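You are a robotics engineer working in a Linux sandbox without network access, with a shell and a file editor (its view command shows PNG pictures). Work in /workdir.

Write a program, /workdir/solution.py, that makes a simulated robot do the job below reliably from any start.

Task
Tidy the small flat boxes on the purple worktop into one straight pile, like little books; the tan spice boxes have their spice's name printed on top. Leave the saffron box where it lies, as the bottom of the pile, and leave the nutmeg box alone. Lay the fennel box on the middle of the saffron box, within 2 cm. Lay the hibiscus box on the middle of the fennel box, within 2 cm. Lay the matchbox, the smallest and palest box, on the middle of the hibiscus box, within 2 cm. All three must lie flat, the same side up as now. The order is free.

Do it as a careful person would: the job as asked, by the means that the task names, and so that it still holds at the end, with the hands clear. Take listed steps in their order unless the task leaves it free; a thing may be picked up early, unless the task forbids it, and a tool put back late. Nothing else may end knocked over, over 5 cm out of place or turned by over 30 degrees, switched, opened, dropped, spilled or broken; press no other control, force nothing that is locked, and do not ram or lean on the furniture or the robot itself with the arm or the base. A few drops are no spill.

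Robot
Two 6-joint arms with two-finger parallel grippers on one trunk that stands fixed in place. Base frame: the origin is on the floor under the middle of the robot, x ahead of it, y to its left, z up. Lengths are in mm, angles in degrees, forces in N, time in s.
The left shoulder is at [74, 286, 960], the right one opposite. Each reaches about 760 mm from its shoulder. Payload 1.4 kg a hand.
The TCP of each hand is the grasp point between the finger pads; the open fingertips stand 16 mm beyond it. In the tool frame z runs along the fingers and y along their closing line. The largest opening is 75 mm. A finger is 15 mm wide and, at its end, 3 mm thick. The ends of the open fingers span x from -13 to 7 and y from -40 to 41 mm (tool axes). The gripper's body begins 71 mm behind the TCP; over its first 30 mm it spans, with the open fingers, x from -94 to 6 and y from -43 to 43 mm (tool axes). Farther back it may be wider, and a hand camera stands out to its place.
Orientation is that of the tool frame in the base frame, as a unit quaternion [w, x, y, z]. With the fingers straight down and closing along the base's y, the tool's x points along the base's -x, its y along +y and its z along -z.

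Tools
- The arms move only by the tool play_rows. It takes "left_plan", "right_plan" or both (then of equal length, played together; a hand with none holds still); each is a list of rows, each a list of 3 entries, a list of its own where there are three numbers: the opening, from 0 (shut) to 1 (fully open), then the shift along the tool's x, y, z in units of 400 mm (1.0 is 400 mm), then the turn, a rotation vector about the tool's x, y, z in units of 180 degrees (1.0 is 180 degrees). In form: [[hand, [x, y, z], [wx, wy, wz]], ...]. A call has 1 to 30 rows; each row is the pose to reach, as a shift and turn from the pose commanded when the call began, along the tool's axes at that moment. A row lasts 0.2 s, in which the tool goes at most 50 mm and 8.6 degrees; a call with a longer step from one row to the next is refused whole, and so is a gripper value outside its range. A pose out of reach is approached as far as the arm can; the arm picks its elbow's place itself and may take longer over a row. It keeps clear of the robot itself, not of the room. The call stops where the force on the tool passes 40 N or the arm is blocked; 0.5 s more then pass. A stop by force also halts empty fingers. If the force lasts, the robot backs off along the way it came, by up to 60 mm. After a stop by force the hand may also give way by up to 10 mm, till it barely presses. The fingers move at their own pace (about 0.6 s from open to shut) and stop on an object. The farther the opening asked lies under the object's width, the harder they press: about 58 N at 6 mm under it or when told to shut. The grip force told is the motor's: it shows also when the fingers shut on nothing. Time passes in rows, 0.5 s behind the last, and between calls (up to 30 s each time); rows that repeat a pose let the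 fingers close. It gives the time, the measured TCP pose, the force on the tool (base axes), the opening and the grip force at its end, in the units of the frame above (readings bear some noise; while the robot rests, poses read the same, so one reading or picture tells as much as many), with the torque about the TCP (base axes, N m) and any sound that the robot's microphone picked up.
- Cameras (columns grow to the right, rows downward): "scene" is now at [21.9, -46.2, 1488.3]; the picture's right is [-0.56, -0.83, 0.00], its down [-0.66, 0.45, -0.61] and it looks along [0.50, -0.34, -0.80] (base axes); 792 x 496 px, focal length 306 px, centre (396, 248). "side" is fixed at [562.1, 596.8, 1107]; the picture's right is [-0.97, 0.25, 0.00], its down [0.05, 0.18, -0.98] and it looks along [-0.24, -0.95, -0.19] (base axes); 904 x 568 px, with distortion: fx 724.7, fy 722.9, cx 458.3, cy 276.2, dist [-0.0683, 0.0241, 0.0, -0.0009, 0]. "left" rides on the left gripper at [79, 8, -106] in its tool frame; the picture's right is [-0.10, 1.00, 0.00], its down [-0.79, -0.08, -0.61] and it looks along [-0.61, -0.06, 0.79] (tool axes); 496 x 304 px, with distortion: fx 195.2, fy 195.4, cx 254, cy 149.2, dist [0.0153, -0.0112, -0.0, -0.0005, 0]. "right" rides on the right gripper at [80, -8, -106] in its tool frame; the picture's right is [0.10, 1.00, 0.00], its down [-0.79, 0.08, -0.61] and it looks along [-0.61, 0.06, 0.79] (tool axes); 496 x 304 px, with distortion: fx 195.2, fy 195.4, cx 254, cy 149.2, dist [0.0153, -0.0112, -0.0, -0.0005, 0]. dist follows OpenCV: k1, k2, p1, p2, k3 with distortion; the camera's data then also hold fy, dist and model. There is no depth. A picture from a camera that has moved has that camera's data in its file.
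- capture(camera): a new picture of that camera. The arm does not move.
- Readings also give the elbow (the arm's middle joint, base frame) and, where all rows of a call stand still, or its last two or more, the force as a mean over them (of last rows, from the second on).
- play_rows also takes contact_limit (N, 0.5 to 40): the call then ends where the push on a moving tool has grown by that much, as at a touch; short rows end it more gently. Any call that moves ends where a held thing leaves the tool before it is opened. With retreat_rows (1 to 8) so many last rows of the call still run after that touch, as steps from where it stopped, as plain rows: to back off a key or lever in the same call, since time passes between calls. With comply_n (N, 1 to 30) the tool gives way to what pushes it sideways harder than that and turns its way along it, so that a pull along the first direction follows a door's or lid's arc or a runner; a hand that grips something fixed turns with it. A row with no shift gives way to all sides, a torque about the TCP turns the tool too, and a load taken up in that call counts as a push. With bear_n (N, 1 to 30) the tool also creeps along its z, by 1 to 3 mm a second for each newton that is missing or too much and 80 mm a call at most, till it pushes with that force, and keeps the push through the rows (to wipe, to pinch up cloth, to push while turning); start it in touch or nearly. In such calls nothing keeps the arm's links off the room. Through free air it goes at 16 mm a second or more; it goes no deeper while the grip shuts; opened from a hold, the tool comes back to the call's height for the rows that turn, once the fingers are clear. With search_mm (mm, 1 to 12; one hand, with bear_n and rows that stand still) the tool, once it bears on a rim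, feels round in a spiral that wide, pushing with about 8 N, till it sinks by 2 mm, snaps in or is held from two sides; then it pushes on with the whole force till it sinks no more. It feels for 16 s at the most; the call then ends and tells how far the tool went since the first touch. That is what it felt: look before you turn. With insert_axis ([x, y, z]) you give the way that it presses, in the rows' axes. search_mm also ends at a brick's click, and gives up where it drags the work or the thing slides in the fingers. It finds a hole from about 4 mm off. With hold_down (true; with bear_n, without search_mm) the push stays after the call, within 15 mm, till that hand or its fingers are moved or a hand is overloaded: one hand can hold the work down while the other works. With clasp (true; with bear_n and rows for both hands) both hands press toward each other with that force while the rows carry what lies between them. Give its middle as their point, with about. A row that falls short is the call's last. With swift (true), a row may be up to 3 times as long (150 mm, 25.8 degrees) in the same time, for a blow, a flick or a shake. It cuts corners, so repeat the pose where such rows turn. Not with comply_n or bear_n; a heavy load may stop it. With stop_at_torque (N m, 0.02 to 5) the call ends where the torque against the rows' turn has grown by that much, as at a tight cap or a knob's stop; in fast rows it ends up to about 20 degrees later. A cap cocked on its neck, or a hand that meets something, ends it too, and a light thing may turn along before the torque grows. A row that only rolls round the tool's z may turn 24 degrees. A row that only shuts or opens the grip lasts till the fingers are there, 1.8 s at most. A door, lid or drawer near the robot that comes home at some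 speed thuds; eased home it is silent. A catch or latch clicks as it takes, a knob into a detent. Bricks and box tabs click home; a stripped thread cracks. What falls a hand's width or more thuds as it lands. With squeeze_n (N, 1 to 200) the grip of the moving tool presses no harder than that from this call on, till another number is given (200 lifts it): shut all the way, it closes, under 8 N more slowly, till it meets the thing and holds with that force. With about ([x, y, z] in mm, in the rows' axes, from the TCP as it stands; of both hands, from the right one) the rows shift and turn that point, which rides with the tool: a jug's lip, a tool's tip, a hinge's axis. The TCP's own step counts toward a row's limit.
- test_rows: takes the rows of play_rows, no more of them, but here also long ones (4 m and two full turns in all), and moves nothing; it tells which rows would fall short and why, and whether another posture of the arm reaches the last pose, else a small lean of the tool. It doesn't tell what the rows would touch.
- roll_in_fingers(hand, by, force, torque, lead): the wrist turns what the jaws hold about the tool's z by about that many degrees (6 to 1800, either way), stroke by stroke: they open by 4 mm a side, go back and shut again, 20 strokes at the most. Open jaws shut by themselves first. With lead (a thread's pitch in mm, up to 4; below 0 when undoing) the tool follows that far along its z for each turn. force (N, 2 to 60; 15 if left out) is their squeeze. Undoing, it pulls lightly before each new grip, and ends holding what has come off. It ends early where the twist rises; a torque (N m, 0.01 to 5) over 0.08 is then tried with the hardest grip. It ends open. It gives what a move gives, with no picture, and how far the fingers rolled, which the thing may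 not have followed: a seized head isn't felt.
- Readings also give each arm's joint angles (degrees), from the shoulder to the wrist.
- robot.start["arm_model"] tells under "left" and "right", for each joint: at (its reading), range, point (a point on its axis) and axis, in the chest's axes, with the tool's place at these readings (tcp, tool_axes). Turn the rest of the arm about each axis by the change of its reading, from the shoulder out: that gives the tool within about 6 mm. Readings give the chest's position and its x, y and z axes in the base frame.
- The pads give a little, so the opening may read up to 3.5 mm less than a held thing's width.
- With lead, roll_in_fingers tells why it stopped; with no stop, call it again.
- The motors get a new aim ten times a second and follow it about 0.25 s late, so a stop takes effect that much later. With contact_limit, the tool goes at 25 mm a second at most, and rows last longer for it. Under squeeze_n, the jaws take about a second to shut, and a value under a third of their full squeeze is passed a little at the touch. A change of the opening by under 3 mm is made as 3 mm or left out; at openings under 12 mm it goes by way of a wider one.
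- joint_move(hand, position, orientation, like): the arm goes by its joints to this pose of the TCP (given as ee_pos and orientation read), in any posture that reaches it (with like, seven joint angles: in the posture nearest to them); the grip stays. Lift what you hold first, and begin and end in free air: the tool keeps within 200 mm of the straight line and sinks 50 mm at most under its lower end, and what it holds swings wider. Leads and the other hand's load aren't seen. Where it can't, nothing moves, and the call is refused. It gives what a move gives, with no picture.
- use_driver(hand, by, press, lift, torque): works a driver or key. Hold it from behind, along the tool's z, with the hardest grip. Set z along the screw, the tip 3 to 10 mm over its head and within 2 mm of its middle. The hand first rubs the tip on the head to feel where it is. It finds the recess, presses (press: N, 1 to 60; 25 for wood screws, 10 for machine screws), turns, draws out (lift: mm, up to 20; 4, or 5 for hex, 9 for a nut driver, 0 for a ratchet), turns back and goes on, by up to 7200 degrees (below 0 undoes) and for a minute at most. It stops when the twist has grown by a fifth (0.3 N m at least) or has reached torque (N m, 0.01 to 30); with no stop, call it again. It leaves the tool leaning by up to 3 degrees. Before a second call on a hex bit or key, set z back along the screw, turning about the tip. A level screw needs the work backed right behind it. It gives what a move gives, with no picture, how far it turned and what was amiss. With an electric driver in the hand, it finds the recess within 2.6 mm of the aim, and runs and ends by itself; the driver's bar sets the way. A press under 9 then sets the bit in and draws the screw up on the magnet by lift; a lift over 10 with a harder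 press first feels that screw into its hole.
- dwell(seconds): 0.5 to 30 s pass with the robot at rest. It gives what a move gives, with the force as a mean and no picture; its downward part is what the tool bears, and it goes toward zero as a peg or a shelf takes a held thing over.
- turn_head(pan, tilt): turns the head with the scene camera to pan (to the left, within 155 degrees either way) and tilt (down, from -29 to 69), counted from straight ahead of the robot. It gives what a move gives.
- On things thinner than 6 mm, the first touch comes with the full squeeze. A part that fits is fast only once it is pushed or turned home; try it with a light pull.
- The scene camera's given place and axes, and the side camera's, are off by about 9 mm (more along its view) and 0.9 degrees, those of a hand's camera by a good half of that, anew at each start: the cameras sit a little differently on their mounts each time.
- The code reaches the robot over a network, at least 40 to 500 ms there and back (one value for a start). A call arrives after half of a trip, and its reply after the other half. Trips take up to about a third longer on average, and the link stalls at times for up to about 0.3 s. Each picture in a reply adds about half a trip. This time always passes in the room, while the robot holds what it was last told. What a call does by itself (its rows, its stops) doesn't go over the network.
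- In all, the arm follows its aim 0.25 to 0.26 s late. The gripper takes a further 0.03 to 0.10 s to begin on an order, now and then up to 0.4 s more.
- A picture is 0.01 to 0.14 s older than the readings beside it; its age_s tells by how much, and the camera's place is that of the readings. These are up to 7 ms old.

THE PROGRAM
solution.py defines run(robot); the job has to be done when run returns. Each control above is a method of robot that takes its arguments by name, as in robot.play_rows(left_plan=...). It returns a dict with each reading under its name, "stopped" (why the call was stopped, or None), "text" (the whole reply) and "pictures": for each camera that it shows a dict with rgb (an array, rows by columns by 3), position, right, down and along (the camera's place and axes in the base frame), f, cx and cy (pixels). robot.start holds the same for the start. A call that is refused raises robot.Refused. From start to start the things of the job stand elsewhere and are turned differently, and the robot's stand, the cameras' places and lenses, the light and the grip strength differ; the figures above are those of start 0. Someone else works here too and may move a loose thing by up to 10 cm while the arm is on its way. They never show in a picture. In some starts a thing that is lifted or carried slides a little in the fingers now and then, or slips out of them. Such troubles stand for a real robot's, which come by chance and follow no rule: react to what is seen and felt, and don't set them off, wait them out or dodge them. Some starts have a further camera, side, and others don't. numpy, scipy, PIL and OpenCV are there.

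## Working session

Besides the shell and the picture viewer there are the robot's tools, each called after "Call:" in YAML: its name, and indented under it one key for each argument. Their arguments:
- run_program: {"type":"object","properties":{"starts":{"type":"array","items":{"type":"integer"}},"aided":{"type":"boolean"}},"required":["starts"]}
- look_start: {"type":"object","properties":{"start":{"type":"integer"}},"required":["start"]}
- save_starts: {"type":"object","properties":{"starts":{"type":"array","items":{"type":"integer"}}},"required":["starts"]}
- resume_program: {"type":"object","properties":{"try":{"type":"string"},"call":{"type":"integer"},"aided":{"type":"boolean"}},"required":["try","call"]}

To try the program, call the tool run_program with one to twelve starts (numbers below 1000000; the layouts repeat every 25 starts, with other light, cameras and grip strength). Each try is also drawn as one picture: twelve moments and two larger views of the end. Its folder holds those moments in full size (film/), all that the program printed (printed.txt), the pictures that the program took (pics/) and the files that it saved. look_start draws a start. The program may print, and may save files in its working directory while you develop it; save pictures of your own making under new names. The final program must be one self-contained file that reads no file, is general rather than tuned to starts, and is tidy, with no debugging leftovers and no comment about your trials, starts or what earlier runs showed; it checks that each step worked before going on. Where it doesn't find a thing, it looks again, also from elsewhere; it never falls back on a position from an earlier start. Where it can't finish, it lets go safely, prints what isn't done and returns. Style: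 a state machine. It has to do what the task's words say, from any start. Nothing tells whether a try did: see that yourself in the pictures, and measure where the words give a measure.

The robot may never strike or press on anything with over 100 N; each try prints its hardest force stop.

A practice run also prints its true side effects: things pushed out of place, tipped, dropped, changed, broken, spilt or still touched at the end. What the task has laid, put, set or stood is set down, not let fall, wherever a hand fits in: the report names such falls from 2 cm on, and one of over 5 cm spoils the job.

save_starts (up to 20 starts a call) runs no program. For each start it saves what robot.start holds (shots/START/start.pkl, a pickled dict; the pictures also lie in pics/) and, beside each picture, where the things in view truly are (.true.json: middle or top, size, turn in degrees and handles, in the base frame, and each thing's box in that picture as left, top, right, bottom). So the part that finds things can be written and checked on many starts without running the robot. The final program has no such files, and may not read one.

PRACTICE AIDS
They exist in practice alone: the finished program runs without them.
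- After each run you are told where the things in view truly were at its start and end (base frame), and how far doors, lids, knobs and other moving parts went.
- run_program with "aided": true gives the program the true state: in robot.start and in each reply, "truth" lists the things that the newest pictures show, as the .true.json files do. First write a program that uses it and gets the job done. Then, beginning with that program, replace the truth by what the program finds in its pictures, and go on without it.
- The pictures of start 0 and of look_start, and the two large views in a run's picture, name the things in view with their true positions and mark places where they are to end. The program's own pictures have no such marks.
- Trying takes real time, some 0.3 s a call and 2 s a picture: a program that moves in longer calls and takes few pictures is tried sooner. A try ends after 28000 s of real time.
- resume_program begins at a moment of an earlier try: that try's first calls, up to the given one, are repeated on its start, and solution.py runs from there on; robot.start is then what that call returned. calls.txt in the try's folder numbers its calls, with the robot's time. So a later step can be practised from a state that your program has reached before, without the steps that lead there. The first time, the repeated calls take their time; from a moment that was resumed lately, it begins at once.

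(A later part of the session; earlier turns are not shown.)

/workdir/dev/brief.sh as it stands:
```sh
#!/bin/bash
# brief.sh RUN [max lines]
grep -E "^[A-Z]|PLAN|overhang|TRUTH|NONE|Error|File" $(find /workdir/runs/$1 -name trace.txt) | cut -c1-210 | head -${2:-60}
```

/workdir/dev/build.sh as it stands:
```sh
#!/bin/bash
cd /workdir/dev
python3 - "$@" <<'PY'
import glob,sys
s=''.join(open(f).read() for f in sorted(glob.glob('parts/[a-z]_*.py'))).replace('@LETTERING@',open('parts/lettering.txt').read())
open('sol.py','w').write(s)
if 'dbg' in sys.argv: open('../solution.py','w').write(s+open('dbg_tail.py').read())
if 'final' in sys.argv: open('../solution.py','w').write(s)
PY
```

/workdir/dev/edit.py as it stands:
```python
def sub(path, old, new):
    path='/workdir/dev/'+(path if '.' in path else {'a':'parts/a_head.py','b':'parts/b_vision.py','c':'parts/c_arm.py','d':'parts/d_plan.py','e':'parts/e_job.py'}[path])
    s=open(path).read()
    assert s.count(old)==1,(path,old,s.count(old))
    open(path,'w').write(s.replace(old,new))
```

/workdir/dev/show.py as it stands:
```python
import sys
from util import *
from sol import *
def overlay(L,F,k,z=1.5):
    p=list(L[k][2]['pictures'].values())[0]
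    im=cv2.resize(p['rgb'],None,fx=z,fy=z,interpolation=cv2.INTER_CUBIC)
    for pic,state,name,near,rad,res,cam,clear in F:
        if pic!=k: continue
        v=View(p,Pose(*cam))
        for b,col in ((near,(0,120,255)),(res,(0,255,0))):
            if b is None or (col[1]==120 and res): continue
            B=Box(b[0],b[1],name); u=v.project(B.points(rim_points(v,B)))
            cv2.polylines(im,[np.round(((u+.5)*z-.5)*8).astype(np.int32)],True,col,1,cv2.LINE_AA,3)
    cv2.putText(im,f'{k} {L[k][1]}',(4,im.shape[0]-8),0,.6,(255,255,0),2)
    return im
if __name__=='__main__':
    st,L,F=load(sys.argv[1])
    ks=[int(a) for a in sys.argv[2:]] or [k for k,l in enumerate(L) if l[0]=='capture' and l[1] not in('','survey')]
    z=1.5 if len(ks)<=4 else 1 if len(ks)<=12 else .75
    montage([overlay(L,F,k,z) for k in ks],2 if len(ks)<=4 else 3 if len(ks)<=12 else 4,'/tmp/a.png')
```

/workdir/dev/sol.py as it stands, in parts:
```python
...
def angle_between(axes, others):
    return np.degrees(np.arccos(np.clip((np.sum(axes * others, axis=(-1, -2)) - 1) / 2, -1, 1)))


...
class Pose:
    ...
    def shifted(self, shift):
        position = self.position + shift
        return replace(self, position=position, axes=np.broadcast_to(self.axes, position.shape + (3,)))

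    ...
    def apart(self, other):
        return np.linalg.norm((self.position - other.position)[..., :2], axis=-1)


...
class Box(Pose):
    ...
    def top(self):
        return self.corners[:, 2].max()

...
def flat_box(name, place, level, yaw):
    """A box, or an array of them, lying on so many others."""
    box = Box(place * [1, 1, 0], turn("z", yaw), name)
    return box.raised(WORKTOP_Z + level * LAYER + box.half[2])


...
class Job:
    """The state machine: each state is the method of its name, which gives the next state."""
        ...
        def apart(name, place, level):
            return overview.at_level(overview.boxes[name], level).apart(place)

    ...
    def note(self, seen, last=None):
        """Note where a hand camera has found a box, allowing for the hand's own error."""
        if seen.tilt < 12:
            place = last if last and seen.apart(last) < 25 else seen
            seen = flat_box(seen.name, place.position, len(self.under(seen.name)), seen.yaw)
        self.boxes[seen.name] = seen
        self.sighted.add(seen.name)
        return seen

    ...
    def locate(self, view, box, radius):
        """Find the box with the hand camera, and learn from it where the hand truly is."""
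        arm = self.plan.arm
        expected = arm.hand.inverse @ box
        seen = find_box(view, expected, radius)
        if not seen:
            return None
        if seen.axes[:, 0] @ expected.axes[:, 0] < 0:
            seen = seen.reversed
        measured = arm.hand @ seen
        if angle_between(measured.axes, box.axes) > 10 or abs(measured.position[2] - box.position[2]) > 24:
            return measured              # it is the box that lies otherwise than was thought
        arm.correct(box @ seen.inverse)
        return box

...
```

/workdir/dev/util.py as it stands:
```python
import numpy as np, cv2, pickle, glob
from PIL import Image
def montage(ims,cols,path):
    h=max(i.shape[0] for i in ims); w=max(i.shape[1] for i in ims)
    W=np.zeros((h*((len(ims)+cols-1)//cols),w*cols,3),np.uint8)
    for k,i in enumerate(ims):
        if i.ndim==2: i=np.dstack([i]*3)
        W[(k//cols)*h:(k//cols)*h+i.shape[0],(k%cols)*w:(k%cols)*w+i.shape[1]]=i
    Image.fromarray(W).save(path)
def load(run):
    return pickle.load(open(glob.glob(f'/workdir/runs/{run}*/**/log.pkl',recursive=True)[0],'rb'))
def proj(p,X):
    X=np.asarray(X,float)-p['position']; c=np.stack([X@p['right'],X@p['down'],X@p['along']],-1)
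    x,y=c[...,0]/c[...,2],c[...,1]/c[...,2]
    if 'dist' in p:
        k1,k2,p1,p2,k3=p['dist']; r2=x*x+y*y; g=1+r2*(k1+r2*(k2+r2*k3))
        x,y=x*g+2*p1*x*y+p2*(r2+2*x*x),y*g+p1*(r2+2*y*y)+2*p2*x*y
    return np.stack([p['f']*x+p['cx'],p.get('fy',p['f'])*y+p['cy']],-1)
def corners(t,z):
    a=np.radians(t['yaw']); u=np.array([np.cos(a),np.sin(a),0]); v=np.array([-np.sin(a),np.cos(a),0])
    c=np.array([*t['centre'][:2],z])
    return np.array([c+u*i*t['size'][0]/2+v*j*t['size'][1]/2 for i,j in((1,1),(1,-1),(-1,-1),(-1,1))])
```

```bash
cd /workdir/dev; cat edit.py; python3 - <<'E'
from edit import sub
sub('e','''        if angle_between(measured.axes, box.axes) > 10 or abs(measured.position[2] - box.position[2]) > 24:
            return measured              # it is the box that lies otherwise than was thought
''','''        if (measured.apart(box) > radius or abs(measured.position[2] - box.position[2]) > 24
                or angle_between(measured.axes, box.axes) > 10):
            return measured              # it is the box that lies otherwise than was thought
''')
sub('e','''        """Note where a hand camera has found a box, allowing for the hand's own error."""
        if seen.tilt < 12:
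            place = last if last and seen.apart(last) < 25 else seen
            seen = flat_box(seen.name, place.position, len(self.under(seen.name)), seen.yaw)
        self.boxes[seen.name] = seen
''','''        """Note where a hand camera has found a box, allowing for the hand's own error; those under it go along."""
        under = self.under(seen.name)
        if seen.tilt < 12:
            place = last if last and seen.apart(last) < 25 else seen
            seen = flat_box(seen.name, place.position, len(under), seen.yaw)
        for lower in under:
            self.boxes[lower] = self.boxes[lower].shifted((seen.position - self.boxes[seen.name].position) * [1, 1, 0])
        self.boxes[seen.name], self.approved = seen, None
''')
E
./build.sh dbg; cat force.py preset.py
```

```text
def sub(path, old, new):
    path='/workdir/dev/'+(path if '.' in path else {'a':'parts/a_head.py','b':'parts/b_vision.py','c':'parts/c_arm.py','d':'parts/d_plan.py','e':'parts/e_job.py'}[path])
    s=open(path).read()
    assert s.count(old)==1,(path,old,s.count(old))
    open(path,'w').write(s.replace(old,new))

# ---- forced paths
FORCED = set()
_lr = Job.lies_right
def lies_right(self, name):
    ok = _lr(self, name)
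    if ("lay", name) not in FORCED and name in RELAY:
        FORCED.add(("lay", name)); return False
    return ok
Job.lies_right = lies_right
_oi = Overview.__init__
def oinit(self, picture, piled):
    _oi(self, picture, piled)
    for n in list(HIDE):
        if ("found", n) not in FORCED: self.boxes.pop(n, None)
Overview.__init__ = oinit
_rel = Job.release
def release(self):
    FORCED.add(("found", self.plan.box.name))
    if self.plan.support: FORCED.add(("found", self.plan.support.name))
    return _rel(self)
Job.release = release
_sd = Job.set_down
def set_down(self):
    n = self.plan.box.name
    if (n in BACK or self.plan.box.is_raised and BACK) and ("back", n) not in FORCED:
        FORCED.add(("back", n)); raise Setback("forced")
    return _sd(self)
Job.set_down = set_down
import os
RNG = np.random.default_rng(int.from_bytes(os.urandom(4), "little"))
WHEN = {}
_p2 = Arm.play
def play2(self, poses, **o):
    if self.held and self.opening == 0 and self.held.name in DROP and ("drop", self.held.name) not in FORCED:
        when = WHEN.setdefault(self.held.name, RNG.choice(["carry", "aim", "aim"]))
        n = len(poses.position)
        if NOW["state"] == when and n >= 3:
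            FORCED.add(("drop", self.held.name))
            k = int(RNG.integers(max(3, n // 3), n + 1))
            steps = self.aim.inverse @ poses[:k]
            rows = [[float(i >= k - 3), (s / 400).tolist(), (w / 180).tolist()] for i, (s, w) in enumerate(zip(steps.position, rotation_vector(steps.axes)))]
            self.read(self.robot.play_rows(**{self.side + "_plan": rows})); self.aim = self.reading
            raise Setback(f"forced drop in row {k} of {n}")
    return _p2(self, poses, **o)
Arm.play = play2

_ji = Job.__init__
def jinit(self, robot):
    _ji(self, robot)
    for k, (n, x, y, yaw) in enumerate(PRESET):
        self.boxes[n] = flat_box(n, np.array([x, y, 0.]), k, yaw)
        if k: self.lies_on[n] = PRESET[k - 1][0]
Job.__init__ = jinit
```

```bash
cd /workdir/dev; python3 - <<'E'
from edit import sub
sub('e','''        self.boxes[seen.name], self.approved = seen, None
''','''        self.boxes[seen.name] = seen
''')
sub('e','''        if self.approved and self.approved.name == name and self.approved.apart(top) < 4:
            return True
''','''        if self.approved and self.approved[0].name == name and self.approved[0].apart(top) < 4:
            self.boxes.update(zip(under, self.approved[1:]))
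            return True
''')
sub('e','''        self.approved = top if top.apart(hidden[0]) < 14 + leeway and misfit < 14 + 2 * leeway else None
        return self.approved is top
''','''        right = top.apart(hidden[0]) < 14 + leeway and misfit < 14 + 2 * leeway
        self.approved = [top] + hidden if right else []
        return right
''')
sub('e','''        self.approved = None             # the pile's top, as it lay when it was found right
''','''        self.approved = []               # the pile from the top down, as it lay when it was found right
''')
E
./build.sh dbg; ./brief.sh 022_start160 40; grep -n "TRUTH\|== \|forced" ../runs/022_start160/trace.txt | sed -n 1,70p | cut -c1-150; sed -n 70,84p ../runs/022_start160/calls.txt | cut -c1-150
```

```text
  PLAN fennel box right cost 5.3 w 60.0 pick [ 529.7 -278.3  845.7] [-89.3 -25.    0. ] in box [ 6.8 -0.  12.7] [ -0. -25.   0.] -> saffron box [ 564.  -114.2  849. ] 92
  PLAN fennel box right cost 4.5 w 60.0 pick [ 529.8 -279.6  845.5] [-89.3 -30.    0. ] in box [ 8.   0.  12.5] [ -0. -30.   0.] -> saffron box [ 564.  -114.2  849. ] 92
CARRY: forced drop in row 5 of 10
  PLAN fennel box right cost 4.8 w 60.0 pick [ 521.  -246.9  845.7] [ 90.6 -20.    0. ] in box [-5.5  0.  12.7] [180. -20.   0.] -> saffron box [ 563.9 -114.3  849. ] 92
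  PLAN fennel box right cost 7.6 w 60.0 pick [ 520.7 -246.9  845.7] [ 93.6 -20.    0. ] in box [-5.5 -0.3 12.7] [-177.  -20.    0.] -> saffron box [ 563.9 -114.3  849. ] 92
      TRUTH fennel box [586.0, -111.0, 855.0] -> [587.0, -110.0, 849.0] yaw 90.0 tilt 0
  overhang 2.8 offset [-3.6  3.1] true [0. 1.] support moved [ 2.8 -2.3]
The fennel box lies 5 mm from the middle of the saffron box.
  PLAN hibiscus box right cost 8.6 w 60.0 pick [444.3 -30.7 845.5] [-83.5 -30.    0. ] in box [ 8.   0.8 12.5] [  6. -30.   0.] -> fennel box [ 563.2 -113.5  865. ] 91
  PLAN hibiscus box right cost 5.8 w 60.0 pick [444.4 -36.7 845.5] [-83.5 -30.    0. ] in box [14.   0.8 12.5] [  6. -30.   0.] -> fennel box [ 563.2 -113.5  865. ] 91
AIM: forced drop in row 7 of 7
      find hibi pic 87 NONE r=170
      find hibi pic 90 NONE r=170
      find hibi pic 92 NONE r=170
      find hibi pic 94 NONE r=170
      find hibi pic 96 NONE r=170
      find hibi pic 99 NONE r=170
      find hibi pic 101 NONE r=170
      find hibi pic 103 NONE r=170
      find hibi pic 105 NONE r=170
The hibiscus box is not to be seen lying face up.
      find hibi pic 116 NONE r=170
      find hibi pic 119 NONE r=170
      find hibi pic 121 NONE r=170
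      find hibi pic 123 NONE r=170
      find hibi pic 125 NONE r=170
      find hibi pic 128 NONE r=170
      find hibi pic 130 NONE r=170
      find hibi pic 132 NONE r=170
      find hibi pic 134 NONE r=170
The hibiscus box is not to be seen lying face up.
Not done: the hibiscus box is not known to lie on the fennel box.
Not done: the matchbox is not known to lie on the hibiscus box.
1:== survey t=0
9:== choose t=8.2
11:== approach t=8.2
16:== grip t=14.7
30:== lift t=25.4
34:== carry t=27.6
35:CARRY: forced drop in row 5 of 10
36:== recover t=29.9
40:== survey t=36.4
47:== choose t=41.1
49:== approach t=41.1
54:== grip t=49.5
65:== lift t=59.2
69:== carry t=61.5
72:== aim t=71.0
78:== set_down t=74.0
87:== release t=81.7
88:      TRUTH fennel box [586.0, -111.0, 855.0] -> [587.0, -110.0, 849.0] yaw 90.0 tilt 0
92:== survey t=85.1
99:== choose t=90.9
103:== approach t=90.9
108:== grip t=98.0
119:== lift t=107.5
122:== carry t=108.7
124:== aim t=112.0
129:AIM: forced drop in row 7 of 7
130:== recover t=115.3
134:== survey t=122.5
141:== choose t=137.2
142:== search t=137.2
164:== survey t=182.5
171:== choose t=196.4
172:== search t=196.4
194:== give_up t=242.5
70 108.7 s play_rows
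71 108.8 s capture
72 112.0 s play_rows
73 112.1 s capture
74 115.3 s play_rows
75 119.0 s play_rows
76 120.4 s play_rows
77 122.5 s play_rows
78 127.1 s play_rows
79 128.2 s turn_head
80 128.3 s capture
81 131.1 s turn_head
82 131.3 s capture
83 134.0 s turn_head
84 134.1 s capture
```

```bash
cd /workdir/dev; sed -n 122,150p ../runs/022_start160/trace.txt | cut -c1-170; cat >> preset.py <<'E'
_ji2 = Job.__init__
def jinit2(self, robot):
    _ji2(self, robot)
    for n, x, y, yaw in globals().get("LAST", ()):
        self.boxes[n] = flat_box(n, np.array([x, y, 0.]), 0, yaw)
Job.__init__ = jinit2
E
```

```text
== carry t=108.7
     72 t112 r n10 hand [ 470.4 -157.7  904.7] [-90.3 -29.8   3. ] lag [ 1.4  3.3 -0.7] [-0.6  0.1 -0.4] m [81.1 20.7] w 58.3 F [2.6, 0.1, -1.4] 
== aim t=112.0
      find hibi pic 72 score 0.99 rim 0.66 in tool [ 5.4 -0.7 19.1] vs expected [-0.  -0.7 -0. ] yaw 0.9 tilt 0.9
      find fenn pic 72 score 0.99 rim 0.74 in tool [ 1.  94.8 71.3] vs expected [-9.5 -4.9 -1.1] yaw 0.1 tilt 0.2
      corr [-22.8  -1.7  -3.9] [-1.5  2.5  1.5] hand [ 465.2 -149.6  905.3] [-90.3 -30.1   2.9] mount [-0.2  1.1 -4.4]
      corr [-22.8  -1.7  -3.9] [-1.5  2.5  1.5] hand [ 465.2 -149.6  905.3] [-90.3 -30.1   2.9] mount [-0.2  1.1 -4.4]
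AIM: forced drop in row 7 of 7
== recover t=115.3
     75 t119 r n 1 hand [ 563.5 -131.1  908.6] [-92.6 -30.6   3.6] lag [ 0.  -1.2 -6.7] [ 0.   0.8 -0.4] m [23.3 34.8] w 0.0 F [-8.7, 0.2, -0.9] 
     76 t120 r n 3 hand [ 563.7 -130.1  942.1] [-92.5 -30.8   4.6] lag [ 0.2 -0.2  0.4] [ 0.1 -0.2 -0.3] m [14.7 34.8] w 0.0 F [-14.3, -0.6, -2.9] 
     77 t122 r n 1 hand [ 563.5 -131.   943.7] [-92.7 -30.9   4.4] lag [ 0.  -1.1  2. ] [ 0.2 -0.1 -0.4] m [14.7 34.8] w 74.9 F [1.0, -0.4, -0.3] 
== survey t=122.5
     78 t127 r n20 hand [ 250.7 -434.6  995.8] [-30.   -1.   -0.3] lag [ 0.7  4.3 -2.2] [ 0.4  0.9 -0.4] m [ 4.3 36.2] w 74.9 F [3.8, -0.4, 2.0] 
   fennel box [ 562.7 -113.5  849. ] 90.7 0.86
   hibiscus box [443.4 -22.8 833. ] -89.5 False
   matchbox [ 411.1 -291.9  832. ] 162.9 0.85
   nutmeg box [ 663.5 -147.8  833. ] -89.8 0.84
   saffron box [ 566.8 -116.6  833. ] 92.2 False
== choose t=137.2
== search t=137.2
     87 t143 r n18 hand [397.3 -60.  951. ] [36.  24.6 -0.4] lag [-0.9 -0.7 -2. ] [-0.1  1.  -0.3] m [ 21.8 224.5] w 74.9 F [-0.5, -0.5, -0.7] 
      find hibi pic 87 NONE r=170
     89 t149 r n18 hand [ 253.6 -437.9  999.7] [-29.8   0.3   0. ] lag [ 1.9  1.3 -1.7] [-0.2  0.7 -0. ] m [ 20.6 224. ] w 74.9 F [3.5, -1.9, 0.9] 
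     90 t151 l n 7 hand [345.1 349.5 951.3] [ 9.6 24.7 -0.5] lag [-0.1 -0.5 -0.8] [-0.3  0.4 -0.1] m [ 21.3 225.6] w 74.9 F [0.6, 1.2, 0.5] 
      find hibi pic 90 NONE r=170
     92 t155 l n 6 hand [484.2 354.6 952.5] [ 7.3 25.9  0.1] lag [-1.6  1.   0.8] [-0.  -0.5  0.1] m [ 85.1 235.6] w 74.9 F [-8.0, 0.2, -2.5] 
      find hibi pic 92 NONE r=170
     94 t159 l n10 hand [354.8 144.4 949.3] [-27.7  24.6  -0.4] lag [ 1.8 -0.5 -0.7] [-0.2  0.1  0.2] m [ 85.5 235.9] w 74.9 F [3.9, -1.3, 1.9] 
```

```bash
cd /workdir/dev; ./build.sh dbg; cat preset.py >> ../solution.py; echo 'PRESET=[("saffron box",566.8,-116.6,92.2),("fennel box",563.2,-113.5,91)]; LAST=[("hibiscus box",563,-125,88)]' >> ../solution.py
```

```text
(no output)
```

Call:
resume_program:
  try: "022_start160"
  call: 80
  aided: true

```text
start 160: the program ran to its end; ended at 594 s after 234 calls; force stops 0; side effects: none; picture: runs/025_start160/film.png
truly, at the start (base frame, mm): fennel box middle [550.0, -272.0, 833.0], turned -90.0 degrees; saffron box middle [587.0, -111.0, 833.0], turned 92.0 degrees; hibiscus box middle [463.0, -17.0, 833.0], turned -90.0 degrees; matchbox middle [428.0, -292.0, 832.0], turned 162.0 degrees; nutmeg box middle [690.0, -146.0, 833.0], turned -90.0 degrees
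truly, at the end (base frame, mm): fennel box middle [587.0, -110.0, 849.0], turned 90.0 degrees; saffron box middle [587.0, -111.0, 833.0], turned 92.0 degrees; hibiscus box middle [537.0, -127.0, 851.0], turned -90.0 degrees; matchbox middle [428.0, -292.0, 832.0], turned 162.0 degrees; oven knob middle [372.0, 668.0, 734.0], turned to 0.0 degrees (shut 0.0, open 210.0); front right burner knob middle [372.0, 755.0, 734.0], turned to 0.0 degrees (shut 0.0, open 160.0)
truly, parts that move: cooker gas valve turns from 0 (shut) to 90 (open) degrees: 0 at the start, 0 to 0 on the way, 0 at the end; middle corner cupboard door turns from 0 (shut) to 100 (open) degrees: 0 at the start, 0 to 0 on the way, 0 at the end; oven knob turns from 0 (shut) to 210 (open) degrees: 0 at the start, 0 to 0 on the way, 0 at the end; front right burner knob turns from 0 (shut) to 160 (open) degrees: 0 at the start, 0 to 0 on the way, 0 at the end
[12] The fennel box lies 43 mm from the middle of the saffron box.
[12] The fennel box is laid anew.
[14] DRAG: the fennel box can neither be gripped nor dragged clear
[28] The fennel box lies 43 mm from the middle of the saffron box.
[28] The fennel box is laid anew.
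[30] DRAG: the fennel box can neither be gripped nor dragged clear
[44] The fennel box lies 43 mm from the middle of the saffron box.
[44] The fennel box is laid anew.
[48] DRAG: the fennel box can neither be gripped nor dragged clear
[62] The fennel box lies 43 mm from the middle of the saffron box.
[62] The fennel box is laid anew.
[66] DRAG: the fennel box can neither be gripped nor dragged clear
[80] The fennel box lies 43 mm from the middle of the saffron box.
[80] The fennel box is laid anew.
[85] DRAG: the fennel box can neither be gripped nor dragged clear
[99] The fennel box lies 41 mm from the middle of the saffron box.
[99] The fennel box is laid anew.
[103] DRAG: the fennel box can neither be gripped nor dragged clear
[117] The fennel box lies 43 mm from the middle of the saffron box.
[117] The fennel box is laid anew.
[119] DRAG: the fennel box can neither be gripped nor dragged clear
[134] The fennel box lies 43 mm from the middle of the saffron box.
[134] The fennel box is laid anew.
[139] DRAG: the fennel box can neither be gripped nor dragged clear
[153] The fennel box lies 43 mm from the middle of the saffron box.
[153] The fennel box is laid anew.
[157] DRAG: the fennel box can neither be gripped nor dragged clear
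[171] The fennel box lies 41 mm from the middle of the saffron box.
[171] The fennel box is laid anew.
[173] DRAG: the fennel box can neither be gripped nor dragged clear
[188] The fennel box lies 43 mm from the middle of the saffron box.
[188] The fennel box is laid anew.
[190] DRAG: the fennel box can neither be gripped nor dragged clear
[205] The fennel box lies 43 mm from the middle of the saffron box.
[205] The fennel box is laid anew.
[210] DRAG: the fennel box can neither be gripped nor dragged clear
[225] The fennel box lies 43 mm from the middle of the saffron box.
[225] The fennel box is laid anew.
[229] DRAG: the fennel box can neither be gripped nor dragged clear
[234] Not done: the fennel box is not known to lie on the saffron box.
[234] Not done: the hibiscus box is not known to lie on the fennel box.
[234] Not done: the matchbox is not known to lie on the hibiscus box.
calls 234 clock 593.9 setbacks 13 detours 0
```

```bash
cd /workdir/dev; cat >> preset.py <<'E'
_ji3 = Job.__init__
def jinit3(self, robot):
    _ji3(self, robot)
    if globals().get("APPROVED"):
        self.approved = [self.boxes[p[0]] for p in PRESET[::-1]]
Job.__init__ = jinit3
E
./build.sh dbg; cat preset.py >> ../solution.py; echo 'PRESET=[("saffron box",566.8,-116.6,92.2),("fennel box",563.2,-113.5,91)]; LAST=[("hibiscus box",563,-125,88)]; APPROVED=1; MOST_SETBACKS=5' >> ../solution.py; sed -n 1,32p ../runs/025_start160/trace.txt | cut -c1-200; python3 show.py 025_start160 11 13
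```

```text
== survey t=0
   saffron box [ 566.8 -116.6  833. ] 92.2 False
   fennel box [ 562.7 -113.6  849. ] 90.7 0.86
   hibiscus box [ 563. -125.  833.] 88.0 False
   matchbox [ 411.1 -291.9  832. ] 163.0 0.86
   nutmeg box [ 663.5 -147.9  833. ] -89.7 0.83
== choose t=138.7
== search t=138.7
     11 t144 r n17 hand [ 506.2 -146.2  952.6] [19.3 24.7 -0.3] lag [-4.9 -3.1  1.8] [-0.4  0.2  0.1] m [ 21.1 227.1] w 74.9 F [-5.8, -3.4, -2.0] 
      find hibi pic 11 NONE r=170
      find hibi pic 11 NONE r=60
      find hibi pic 11 NONE r=60
      find hibi pic 11 NONE r=60
      find hibi pic 11 NONE r=60
      find hibi pic 11 NONE r=60
      find hibi pic 11 score 0.93 rim 0.85 in tool [  0.4  14.7 105.2] vs expected [10.2 -9.2 20.8] yaw 38.1 tilt 30.6
== choose t=144.4
  overhang 8.4 offset [38.3 18.6] true [0. 1.] support moved [-42.4 -15.5]
The fennel box lies 43 mm from the middle of the saffron box.
The fennel box is laid anew.
  PLAN fennel box right cost 124.8 w 60.0 pick [ 562.1 -120.3  863.7] [-95.3 -25.    0. ] in box [-6.7  0.7 14.7] [174. -25.   0.] -> SPOT [460.   0. 833.] 150
== approach t=144.4
     13 t156 r n25 hand [ 564.6 -117.3  909.5] [-94.7 -24.2  -0.4] lag [-3.3 -0.1 -7.4] [-1.3  0.5  0.7] m [ 4.3 25.9] w 74.9 F [14.9, 2.3, 0.7] 
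      find fenn pic 13 score 0.98 rim 0.70 in tool [-12.   27.4  52.4] vs expected [  3.3 -29.5   6.9] yaw -1.9 tilt 2.2
      corr [-27.5  -3.3  -5.9] [-1.3  1.8  1.9] hand [ 536.9 -121.5  902.9] [-92.8 -22.7  -2.1] mount [ 1.1  0.4 -3.7]
  PLAN fennel box right cost 124.8 w 60.0 pick [ 562.  -121.5  863.5] [-95.3 -30.    0. ] in box [-8.   0.8 14.5] [174. -30.   0.] -> SPOT [460.   0. 833.] 150
== drag t=156.1
DRAG: the fennel box can neither be gripped nor dragged clear
== recover t=156.1
     15 t158 r n 1 hand [ 536.9 -120.9  903.1] [-92.9 -22.7  -2. ] lag [-3.5 -0.4 -7.9] [-1.2  0.5  0.6] m [15.  25.9] w 74.9 F [8.5, 0.4, 0.4] 
     16 t160 r n 4 hand [ 543.2 -120.8  947.3] [-92.8 -23.4   1. ] lag [ 3.6 -0.2  4.4] [-0.8 -2.4  0.5] m [ 5.4 25.9] w 74.9 F [-12.9, -0.6, -2.6] 
     17 t160 r n 1 hand [ 543.9 -120.7  947.9] [-92.8 -23.4   1.2] lag [ 4.3 -0.1  5. ] [-0.9 -2.5  0.6] m [ 5.4 25.9] w 74.9 F [-8.7, -1.1, -2.5] 
```

View /tmp/a.png

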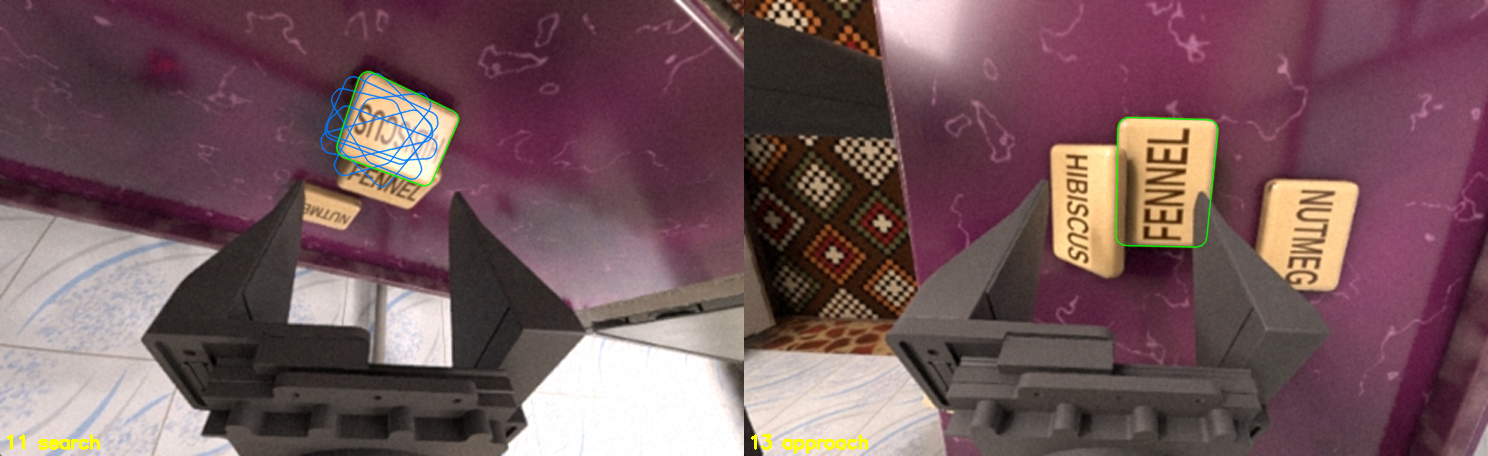

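Call:
resume_program:
  try: "022_start160"
  call: 80
  aided: true

```text
start 160: the program ran to its end; ended at 266 s after 88 calls; force stops 0; side effects: none; picture: runs/026_start160/film.png
truly, at the start (base frame, mm): fennel box middle [550.0, -272.0, 833.0], turned -90.0 degrees; saffron box middle [587.0, -111.0, 833.0], turned 92.0 degrees; hibiscus box middle [463.0, -17.0, 833.0], turned -90.0 degrees; matchbox middle [428.0, -292.0, 832.0], turned 162.0 degrees; nutmeg box middle [690.0, -146.0, 833.0], turned -90.0 degrees
truly, at the end (base frame, mm): fennel box middle [589.0, -108.0, 849.0], turned 89.0 degrees; saffron box middle [588.0, -110.0, 833.0], turned 92.0 degrees; hibiscus box middle [590.0, -115.0, 865.0], turned 89.0 degrees; matchbox middle [591.0, -113.0, 880.0], turned 89.0 degrees; oven knob middle [372.0, 668.0, 734.0], turned to 0.0 degrees (shut 0.0, open 210.0); front right burner knob middle [372.0, 755.0, 734.0], turned to 0.0 degrees (shut 0.0, open 160.0)
truly, parts that move: oven knob turns from 0 (shut) to 210 (open) degrees: 0 at the start, 0 to 0 on the way, 0 at the end; front right burner knob turns from 0 (shut) to 160 (open) degrees: 0 at the start, 0 to 0 on the way, 0 at the end; cooker gas valve turns from 0 (shut) to 90 (open) degrees: 0 at the start, 0 to 0 on the way, 0 at the end
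[57] The hibiscus box lies 5 mm from the middle of the fennel box.
[88] The matchbox lies 0 mm from the middle of the hibiscus box.
[88] The pile is done.
calls 88 clock 265.6 setbacks 0 detours 0
```

```bash
cd /workdir/dev; ./build.sh dbg; cat preset.py >> ../solution.py; echo 'PRESET=[("saffron box",522,122,-36),("fennel box",519,120,-35)]; APPROVED=1; MOST_SETBACKS=6' >> ../solution.py; ./brief.sh 022_start80 14; grep -n "== \|forced" ../runs/022_start80/trace.txt | head -20; sed -n 20,40p ../runs/022_start80/calls.txt
```

```text
  PLAN fennel box right cost 2.1 w 60.0 pick [ 530.3 -395.2  844.5] [-89.3  -0.    0. ] in box [ 0.   0.  11.5] [-0. -0.  0.] -> saffron box [ 515. -144.  849.] -84
  PLAN fennel box right cost 5.0 w 60.0 pick [ 530.2 -389.7  845.7] [ 90.7 -20.    0. ] in box [-5.5  0.  12.7] [180. -20.   0.] -> saffron box [ 515. -144.  849.] -84
  PLAN fennel box right cost 8.9 w 60.0 pick [ 529.8 -388.5  845.7] [ 93.7 -25.   -0. ] in box [-6.8 -0.4 12.7] [-177.  -25.    0.] -> saffron box [ 515. -144.  849.] -84
AIM: forced drop in row 8 of 8
      find saff pic 46 NONE r=170
      find saff pic 49 NONE r=170
      find saff pic 51 NONE r=170
      find saff pic 53 NONE r=170
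      find saff pic 55 NONE r=170
      find saff pic 58 NONE r=170
      find saff pic 60 NONE r=170
      find saff pic 62 NONE r=170
      find saff pic 64 NONE r=170
The saffron box is not to be seen lying face up.
1:== survey t=0
9:== choose t=5.1
11:== approach t=5.1
16:== approach t=11.7
22:== grip t=22.1
42:== lift t=35.1
46:== carry t=37.6
49:== aim t=47.1
54:AIM: forced drop in row 8 of 8
55:== recover t=50.2
60:== survey t=57.9
67:== choose t=71.8
68:== search t=71.8
90:== survey t=114.2
97:== choose t=128.7
98:== search t=128.7
120:== give_up t=171.1
20 30.7 s play_rows
21 30.8 s capture
22 31.9 s play_rows
23 32.0 s capture
24 33.3 s play_rows
25 35.1 s play_rows
26 36.4 s play_rows
27 37.6 s play_rows
28 37.7 s capture
29 42.7 s play_rows
30 47.1 s play_rows
31 47.2 s capture
32 50.2 s play_rows
33 53.8 s play_rows
34 55.4 s play_rows
35 56.6 s play_rows
36 57.9 s play_rows
37 61.9 s play_rows
38 63.0 s turn_head
39 63.1 s capture
40 65.8 s turn_head
```

Call:
resume_program:
  try: "018_start77"
  call: 81
  aided: true

```text
start 77: the program ran to its end; ended at 258 s after 89 calls; force stops 0; side effects: none; picture: runs/027_start77/film.png
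truly, at the start (base frame, mm): fennel box middle [359.0, 89.0, 833.0], turned -90.0 degrees; saffron box middle [537.0, 122.0, 833.0], turned -35.0 degrees; hibiscus box middle [424.0, 402.0, 833.0], turned -90.0 degrees; matchbox middle [439.0, 260.0, 832.0], turned 158.0 degrees; nutmeg box middle [590.0, 222.0, 833.0], turned -90.0 degrees; heater adapter cord middle [588.0, -509.0, 1296.0]
truly, at the end (base frame, mm): fennel box middle [537.0, 119.0, 849.0], turned -35.0 degrees; saffron box middle [539.0, 122.0, 833.0], turned -36.0 degrees; hibiscus box middle [530.0, 113.0, 865.0], turned 146.0 degrees; matchbox middle [526.0, 108.0, 880.0], turned 145.0 degrees; nutmeg box middle [590.0, 222.0, 833.0], turned -90.0 degrees
truly, parts that move: oven knob turns from 0 (shut) to 210 (open) degrees: 0 at the start, 0 to 0 on the way, 0 at the end; cooker gas valve turns from 0 (shut) to 90 (open) degrees: 0 at the start, 0 to 0 on the way, 0 at the end
[56] The hibiscus box lies 10 mm from the middle of the fennel box.
[89] The matchbox lies 8 mm from the middle of the hibiscus box.
[89] The pile is done.
calls 89 clock 257.6 setbacks 0 detours 0
```

```bash
cd /workdir/dev; cut -c1-190 ../runs/027_start77/trace.txt | head -110; ./build.sh dbg; cat preset.py >> ../solution.py; echo 'PRESET=[("saffron box",515,-144,-84)]; LAST=[("fennel box",515,-170,96)]; MOST_SETBACKS=6' >> ../solution.py
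```

```text
== survey t=0
   saffron box [522. 122. 833.] -36.0 False
   fennel box [519.4 119.7 849. ] -35.0 0.96
   hibiscus box [479.8  66.4 833. ] 145.4 0.95
   matchbox [424.6 258.3 832. ] 158.5 0.95
   nutmeg box [573.7 220.6 833. ] -89.9 0.94
== choose t=125.9
  PLAN hibiscus box left cost 119.0 w 60.0 pick [476.4  68.7 845.6] [-34.6  15.    0. ] in box [ 4.1  0.  12.6] [180.  15.   0.] -> fennel box [519.4 119.7 865. ] -35
== approach t=125.9
      5 t135 l n20 hand [477.6  67.7 908. ] [-33.8  15.7  -0.4] lag [ 1.2 -1.   7.4] [-0.7 -0.4  0.8] m [ 21.4 220.4] w 74.7 F [1.1, 0.3, 1.1] 
      find hibi pic 5 score 0.98 rim 0.99 in tool [-7.4 -3.1 72.9] vs expected [-23.5   3.4   6.6] yaw 0.2 tilt 4.9
      corr [-12.7  12.5  -4.6] [ 3.   3.8 -0.2] hand [464.1  80.6 903.2] [-34.   10.8   0.1] mount [1.3 1.1 0.6]
  PLAN hibiscus box left cost 116.6 w 60.0 pick [476.4  68.7 845.6] [-34.6  15.    0. ] in box [ 4.1  0.  12.6] [180.  15.   0.] -> fennel box [519.4 119.7 865. ] -35
== drag t=134.9
      7 t143 l n19 hand [481.3  65.3 895.7] [-120.    -0.1   -0.4] lag [ 1.9 -1.7  1. ] [-0.4 -0.   0.8] m [ 5.5 64.1] w 74.7 F [7.5, -4.4, 2.0] 
      find hibi pic 7 score 0.99 rim 0.69 in tool [-1.  -0.8 63.7] vs expected [-1.   0.2 -0.3] yaw -0.0 tilt 0.3
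      corr [-13.7  13.4  -4.3] [ 2.9  3.6 -0.2] hand [480.9  66.9 896.7] [-120.    0.    0.] mount [1.3 1.1 0.6]
      9 t146 l n 1 hand [478.2  68.  891.8] [-120.2   -0.1   -0.8] lag [-0.2  0.1 -3.2] [0.  0.5 0.6] m [21.9 64.1] w 39.6 F [4.4, -3.3, 1.0] 
     10 t148 l n 5 hand [478.9  66.3 869.4] [-120.3    0.    -0.3] lag [-1.1 -0.  -2.8] [0.2 0.7 0.3] m [22.8 64.1] w 39.6 F [1.4, -1.2, -0.8] 
      find hibi pic 10 score 0.97 rim 0.59 in tool [-0.9  1.5 35.1] vs expected [-0.4  0.6  1.3] yaw 0.0 tilt 0.5
      corr [-13.4  14.1  -5.6] [ 2.8  4.1 -0.2] hand [479.3  67.9 868.1] [-120.3    0.2   -0.6] mount [1.3 1.1 0.6]
     12 t149 l n 2 hand [481.6  66.3 861.2] [-120.2    0.3   -0.2] lag [1.  0.3 0.3] [-0.1  0.2  0.5] m [31.9 64.6] w 39.6 F [4.7, -3.6, 1.0] 
     13 t150 l n 1 hand [480.4  65.9 857.8] [-120.3    0.3   -0.2] lag [ 1.1 -0.2  1.1] [-0.1  0.2  0.3] m [35.3 64.8] w 39.6 F [7.6, -4.3, 1.8] 
     14 t151 l n 1 hand [480.4  65.7 857.3] [-120.3    0.1    0. ] lag [ 1.6 -0.7  4.6] [-0.  -0.1  0.4] m [37.  64.8] w 39.6 F [8.4, -5.5, 2.9] 
     15 t151 l n 1 hand [480.2  66.1 856.6] [-120.3    0.1    0.4] lag [ 1.8 -0.8  7.9] [-0.2 -0.4  0.4] m [38.8 64.8] w 39.6 F [6.2, -5.2, 4.2] 
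     16 t152 l n 1 hand [480.1  66.  856.1] [-120.3    0.     0.7] lag [ 2.  -1.  11.4] [-0.3 -0.7  0.4] m [40.2 64.8] w 39.6 F [6.3, -4.7, 5.0] 
     17 t153 l n 3 hand [481.2  66.2 858. ] [-119.9   -0.     1.2] lag [1.1 0.2 0.9] [-0.2 -0.4  0.4] m [37.5 65. ] w 39.6 F [8.8, -5.6, -0.3] 
     18 t155 l n 3 hand [480.9  66.6 856.4] [-119.9   -0.2    1.5] lag [ 0.8  0.6 13.3] [-0.2 -0.8  0.4] m [38.5 65.6] w 39.6 F [-2.8, 2.6, 3.7] 
      TRUTH hibiscus box [494.0, 66.0, 833.0] -> [482.0, 58.0, 833.0] yaw 146.0 tilt 0
     19 t156 l n 6 hand [465.2  55.2 857.1] [-119.9   -1.4    2.4] lag [10.8  4.6 12.4] [ 0.4 -2.5  0.6] m [42.1 66. ] w 39.6 F [-1.1, 1.7, 1.4] 
     20 t158 l n 4 hand [464.5  57.3 859. ] [-119.6   -1.7    2.2] lag [-0.7  2.1  0.9] [0.2 0.  0.4] m [48.5 71.6] w 39.6 F [-3.7, 3.7, -1.2] 
     21 t160 l n 8 hand [466.9  56.4 940.2] [-119.5   -1.6    3.3] lag [1.7 1.2 6.1] [-0.3 -0.8  0.4] m [20.2 71.6] w 39.6 F [-6.7, 4.8, -2.8] 
     22 t161 l n 1 hand [467.3  56.1 941. ] [-119.4   -1.6    3.3] lag [2.1 0.9 6.9] [-0.3 -0.8  0.5] m [20.2 71.6] w 74.7 F [-5.8, 4.4, -1.8] 
== survey t=161.0
     23 t168 l n30 hand [247.2 437.9 993.7] [29.6 -0.7  0.4] lag [-0.7 -1.2  0.7] [-0.3 -0.1  0.1] m [20.5 72.1] w 74.7 F [1.1, 0.0, -0.1] 
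   saffron box [522. 122. 833.] -36.0 False
   fennel box [519.4 119.7 849. ] -34.9 0.97
   hibiscus box [467.3  58.3 833. ] 145.6 0.96
   matchbox [424.5 258.3 832. ] 158.5 0.96
   nutmeg box [573.7 220.6 833. ] -89.8 0.93
== choose t=168.6
  PLAN hibiscus box left cost 9.6 w 60.0 pick [463.8  60.5 845.6] [-31.4  15.    0. ] in box [ 4.1  0.2 12.6] [-177.   15.    0.] -> fennel box [519.4 119.7 865. ] -35
== approach t=168.6
     26 t178 l n21 hand [465.3  59.9 911.6] [-31.3  16.   -0.2] lag [ 0.9 -1.8 11.7] [-1.  -0.8  0.2] m [ 21.7 228. ] w 74.7 F [-0.3, 0.0, 1.4] 
      find hibi pic 26 score 0.98 rim 1.00 in tool [20.  -1.2 74.7] vs expected [2.1 1.3 0.9] yaw 0.1 tilt 0.6
      corr [-11.6  13.7  -6.5] [ 3.   3.6 -0.3] hand [466.1  59.9 910.3] [-31.4  16.4   0.4] mount [1.3 1.1 0.6]
  PLAN hibiscus box left cost 7.1 w 60.0 pick [463.8  60.5 845.6] [-31.4  15.    0. ] in box [ 4.1  0.2 12.6] [-177.   15.    0.] -> fennel box [519.4 119.7 865. ] -35
== grip t=177.9
     28 t181 l n 1 hand [467.   59.5 910.5] [-31.4  16.3   0.2] lag [ 0.8 -1.8 11.5] [-1.  -0.8  0.2] m [ 49.2 235.7] w 74.7 F [0.8, -0.1, 1.7] 
     29 t182 l n 3 hand [464.4  60.9 878.8] [-31.4  14.8   0.3] lag [ 1.4 -1.3  9.8] [-0.7 -0.7  0.3] m [ 51.5 235.8] w 74.7 F [-4.7, 3.0, 0.0] 
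     30 t183 l n 3 hand [464.5  60.5 865.5] [-31.4  14.9   0.2] lag [ 2.2 -1.2  9.7] [-0.5 -0.7  0.4] m [ 59.3 235.8] w 74.7 F [2.4, -1.9, 1.5] 
      find hibi pic 30 score 0.98 rim 1.00 in tool [ 3.7 -1.1 32.8] vs expected [-0.   0.3 -0.5] yaw -0.0 tilt 0.3
      corr [-11.3  13.9  -6. ] [ 3.3  3.8 -0.3] hand [463.7  61.5 865.7] [-31.4  14.6   0.4] mount [1.3 1.1 0.6]
     32 t185 l n 4 hand [465.   59.8 848. ] [-31.4  15.   -0.1] lag [ 2.4 -1.1 11.8] [-0.4 -0.8  0.4] m [ 64.4 235.8] w 74.7 F [0.4, 0.7, 1.4] 
      find hibi pic 32 score 0.97 rim 1.00 in tool [ 0.4  0.2 15.3] vs expected [ 0.  -0.1 -0.1] yaw 0.1 tilt 0.1
      corr [-11.4  13.7  -5.9] [ 3.2  3.7 -0.4] hand [464.1  60.  847.8] [-31.5  15.2   0. ] mount [1.3 1.1 0.6]
     34 t186 l n 1 hand [464.1  59.7 843.8] [-31.5  15.1   0. ] lag [ 1.9 -1.5  9.8] [-0.3 -1.   0.3] m [ 71.  235.9] w 74.7 F [-0.8, 0.9, 1.3] 
      find hibi pic 34 score 0.96 rim 0.99 in tool [-1.3  0.2 11.6] vs expected [-0.1  0.3 -0. ] yaw 0.0 tilt 0.0
      corr [-11.2  14.   -5.9] [ 3.2  3.7 -0.4] hand [463.6  60.4 843.8] [-31.6  15.2   0. ] mount [1.3 1.1 0.6]
     36 t188 l n 3 hand [464.5  59.  846.8] [-31.4  15.3  -0.1] lag [ 0.9 -1.4  2. ] [-0.2 -0.   0.2] m [ 70.9 235.5] w 74.7 F [7.5, -4.5, 1.3] 
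     37 t189 l n 1 hand [464.6  59.6 846.2] [-31.3  15.2  -0.1] lag [ 1.  -0.8  1.4] [-0.1  0.1  0.3] m [ 70.9 235.5] w 58.5 F [-3.3, 1.6, 0.0] 
== lift t=188.9
     38 t190 l n 3 hand [461.7  61.7 866.8] [-31.3  14.2  -0.2] lag [-1.9  1.3 -8. ] [0.3 0.9 0.2] m [ 61.1 235.5] w 58.5 F [0.2, 0.0, -2.9] 
     39 t191 l n 2 hand [463.9  60.2 876.4] [-31.3  14.9  -0.1] lag [-2.6  1.9 -7.8] [0.5 1.1 0.2] m [ 58.4 235.2] w 58.5 F [-5.3, 3.5, -3.7] 
      find hibi pic 39 score 0.95 rim 0.91 in tool [-2.2  0.1 14.3] vs expected [-2.8 -0.1  0. ] yaw -2.4 tilt 0.6
== carry t=191.0
     41 t193 l n 4 hand [468.8  34.2 912.8] [-32.4  16.5  -0.5] lag [1.1 0.6 5.1] [-0.7 -0.4  0.3] m [ 34.7 233. ] w 58.5 F [-11.0, 7.0, -2.2] 
== aim t=192.9
      find hibi pic 41 score 0.95 rim 0.90 in tool [-2.1  0.1 14.2] vs expected [ 0.1 -0.1  0.1] yaw -2.4 tilt 0.2
      find fenn pic 41 score 0.98 rim 0.55 in tool [18.7 98.9 57.6] vs expected [ 0.5 -0.8  2.3] yaw 0.2 tilt 0.8
      corr [-11.2  15.9  -6.9] [ 2.4  3.9 -0.6] hand [468.   36.6 911.5] [-32.5  16.7  -1.1] mount [1.3 1.1 0.6]
      corr [-11.2  15.9  -6.9] [ 2.4  3.9 -0.6] hand [468.   36.6 911.5] [-32.5  16.7  -1.1] mount [1.3 1.1 0.6]
     43 t196 l n 7 hand [514.8 119.9 903.1] [-32.2  14.7   0.1] lag [ 0.5 -1.7  7.7] [-0.4 -0.6  0.7] m [ 28.9 217.4] w 58.5 F [-2.3, 0.1, 0.8] 
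== set_down t=196.0
      find hibi pic 43 score 0.96 rim 0.74 in tool [-2.3  0.1 14.4] vs expected [-0.2 -0.1 -0.2] yaw -2.5 tilt 0.2
     45 t198 l n 3 hand [514.5 122.6 890.3] [-32.3  14.    0. ] lag [-0.3 -1.4  5.6] [ 0.1 -0.3  0.9] m [ 30.5 216.2] w 58.5 F [4.0, -2.6, 2.2] 
     46 t199 l n 2 hand [514.1 123.1 877.5] [-32.6  13.8  -0.2] lag [-0.7 -1.   2.8] [ 0.  -0.   0.6] m [ 35.  216.2] w 58.5 F [4.5, -3.1, 3.3] 
     47 t200 l n 1 hand [515.  122.6 877. ] [-32.6  14.1  -0.3] lag [-0.1 -1.3  6.3] [-0.2 -0.2  0.5] m [ 37.8 216.2] w 58.5 F [6.5, -3.9, 3.5] 
     48 t200 l n 1 hand [515.6 122.7 876. ] [-32.6  14.3  -0.2] lag [ 0.8 -1.3  9.3] [-0.2 -0.4  0.6] m [ 39.4 216.2] w 58.5 F [7.6, -3.4, 4.7] 
     49 t201 l n 1 hand [515.5 122.5 875.7] [-32.6  14.7  -0.1] lag [ 1.5 -1.5 13. ] [-0.4 -0.9  0.7] m [ 41.4 216.3] w 58.5 F [8.1, -3.8, 5.6] 
     50 t202 l n 3 hand [514.9 123.  877.3] [-32.4  14.8  -0.1] lag [-0.6  0.5  0.6] [-0.   0.   0.1] m [ 38.9 216.6] w 58.5 F [-9.4, 3.7, -3.7] 
== release t=202.4
     51 t203 l n 1 hand [515.1 122.7 877.4] [-32.3  14.8  -0.2] lag [-0.4  0.2  0.7] [-0.1  0.   0.2] m [ 38.9 217.7] w 75.0 F [-7.4, 2.2, -1.5] 
     52 t205 l n 5 hand [515.6 122.  929.9] [-32.5  15.7  -0.1] lag [ 0.1 -0.5  8.2] [-0.5 -0.8  0.1] m [ 21.6 217.7] w 75.0 F [-7.7, 3.3, -2.7] 
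     53 t206 l n 1 hand [515.6 122.  929.9] [-32.5  15.7  -0.1] lag [ 0.1 -0.5  8.2] [-0.5 -0.8  0.1] m [ 21.6 217.7] w 75.0 F [-7.9, 3.4, -2.4] 
== survey t=205.7
     54 t210 l n18 hand [250.7 440.2 990.9] [29.8 -0.5  0.9] lag [ 0.8 -0.3 -0.9] [ 0.   0.  -0.1] m [ 21.3 217.8] w 75.0 F [4.2, 1.7, 2.1] 
   saffron box [522. 122. 833.] -36.0 False
   fennel box [519.4 119.7 849. ] -34.9 False
   hibiscus box [514.1 113.6 865. ] 145.7 0.94
   matchbox [424.6 258.3 832. ] 158.4 0.96
   nutmeg box [573.7 220.6 833. ] -89.8 0.93
== choose t=210.9
  overhang 2.0 offset [-7.6 -6.7] true [-7. -6.] support moved [2.3 0.7]
The hibiscus box lies 10 mm from the middle of the fennel box.
  PLAN matchbox left cost 2.3 w 36.0 pick [420.7 259.8 845.6] [-21.6  15.    0. ] in box [ 4.1  0.  13.6] [180.  15.   0.] -> hibiscus box [514.1 113.6 880. ] 146
== approach t=210.9
     57 t220 l n12 hand [421.3 259.4 908.5] [-20.4  15.8   0.1] lag [ 1.3 -0.6  7. ] [-0.3 -0.7  1. ] m [ 22.7 211.7] w 75.0 F [-1.0, 0.9, 2.5] 
      find matc pic 57 score 0.96 rim 1.00 in tool [17.8 15.7 75.5] vs expected [  1.  -15.9  -1.4] yaw -0.8 tilt 1.8
      corr [-14.7   2.7  -5. ] [0.9 4.9 0.1] hand [417.2 246.5 909.9] [-19.7  15.4  -1.6] mount [1.9 1.7 1.8]
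  PLAN matchbox left cost 0.6 w 36.0 pick [420.7 259.8 845.6] [-21.6  15.    0. ] in box [ 4.1  0.  13.6] [180.  15.   0.] -> hibiscus box [514.1 113.6 880. ] 146
== grip t=219.6
     59 t225 l n 1 hand [417.7 246.3 910.1] [-20.   15.3  -1.7] lag [ 1.2 -0.5  6.7] [-0.2 -0.6  0.7] m [ 92.5 211.7] w 51.0 F [-0.5, -0.1, 1.5] 
     60 t226 l n 4 hand [419.5 257.2 881.5] [-21.8  15.2  -0.2] lag [ 0.  -3.1  7.6] [-0.5 -0.7  0.4] m [ 94.3 205.2] w 51.0 F [0.3, -1.3, 3.1] 
     61 t227 l n 4 hand [421.  259.5 863.3] [-21.7  14.9  -0.2] lag [ 0.4 -3.4  7.3] [-0.6 -0.6  0.2] m [105.9 205. ] w 51.0 F [0.7, 1.2, 1.4] 
      find matc pic 61 score 0.95 rim 1.00 in tool [ 4.8  3.  31.3] vs expected [ 1.  -2.7 -0.5] yaw 0.3 tilt 0.5
      corr [-14.6   0.1  -4.5] [ 0.6  5.2 -0.3] hand [420.4 257.1 863.5] [-22.   14.8  -0.6] mount [1.9 1.7 1.8]
     63 t228 l n 1 hand [421.  259.6 861.4] [-21.6  14.8  -0.2] lag [-0.  -3.4  4.9] [-0.6 -0.4  0.2] m [113.  205.3] w 51.0 F [1.0, 0.3, 0.8] 
      find matc pic 63 score 0.95 rim 1.00 in tool [ 2.4  0.5 29.6] vs expected [-0.2 -0.5 -0.1] yaw 0.1 tilt 0.2
      corr [-14.8  -0.3  -4.4] [ 0.6  5.4 -0.4] hand [419.7 259.8 861.2] [-21.8  14.6  -0.2] mount [1.9 1.7 1.8]
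```

Call:
resume_program:
  try: "022_start80"
  call: 39
  aided: true

```text
start 80: the program ran to its end; ended at 352 s after 188 calls; force stops 0; side effects: none; picture: runs/028_start80/film.png
truly, at the start (base frame, mm): fennel box middle [547.0, -407.0, 833.0], turned -90.0 degrees; saffron box middle [534.0, -152.0, 833.0], turned -85.0 degrees; hibiscus box middle [379.0, -45.0, 833.0], turned -90.0 degrees; matchbox middle [453.0, -168.0, 832.0], turned 133.0 degrees
truly, at the end (base frame, mm): fennel box middle [532.0, -148.0, 849.0], turned 96.0 degrees; saffron box middle [534.0, -152.0, 833.0], turned -85.0 degrees; hibiscus box middle [530.0, -153.0, 865.0], turned -84.0 degrees; matchbox middle [531.0, -152.0, 880.0], turned 98.0 degrees; oven knob middle [322.0, 718.0, 734.0], turned to 0.0 degrees (shut 0.0, open 210.0)
truly, parts that move: oven knob turns from 0 (shut) to 210 (open) degrees: 0 at the start, 0 to 0 on the way, 0 at the end; middle corner cupboard door turns from 0 (shut) to 100 (open) degrees: 0 at the start, 0 to 0 on the way, 0 at the end
[10] The fennel box lies 42 mm from the middle of the saffron box.
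[10] The fennel box is laid anew.
[124] The fennel box lies 7 mm from the middle of the saffron box.
[156] The hibiscus box lies 3 mm from the middle of the fennel box.
[188] The matchbox lies 2 mm from the middle of the hibiscus box.
[188] The pile is done.
calls 188 clock 352.1 setbacks 0 detours 1
```

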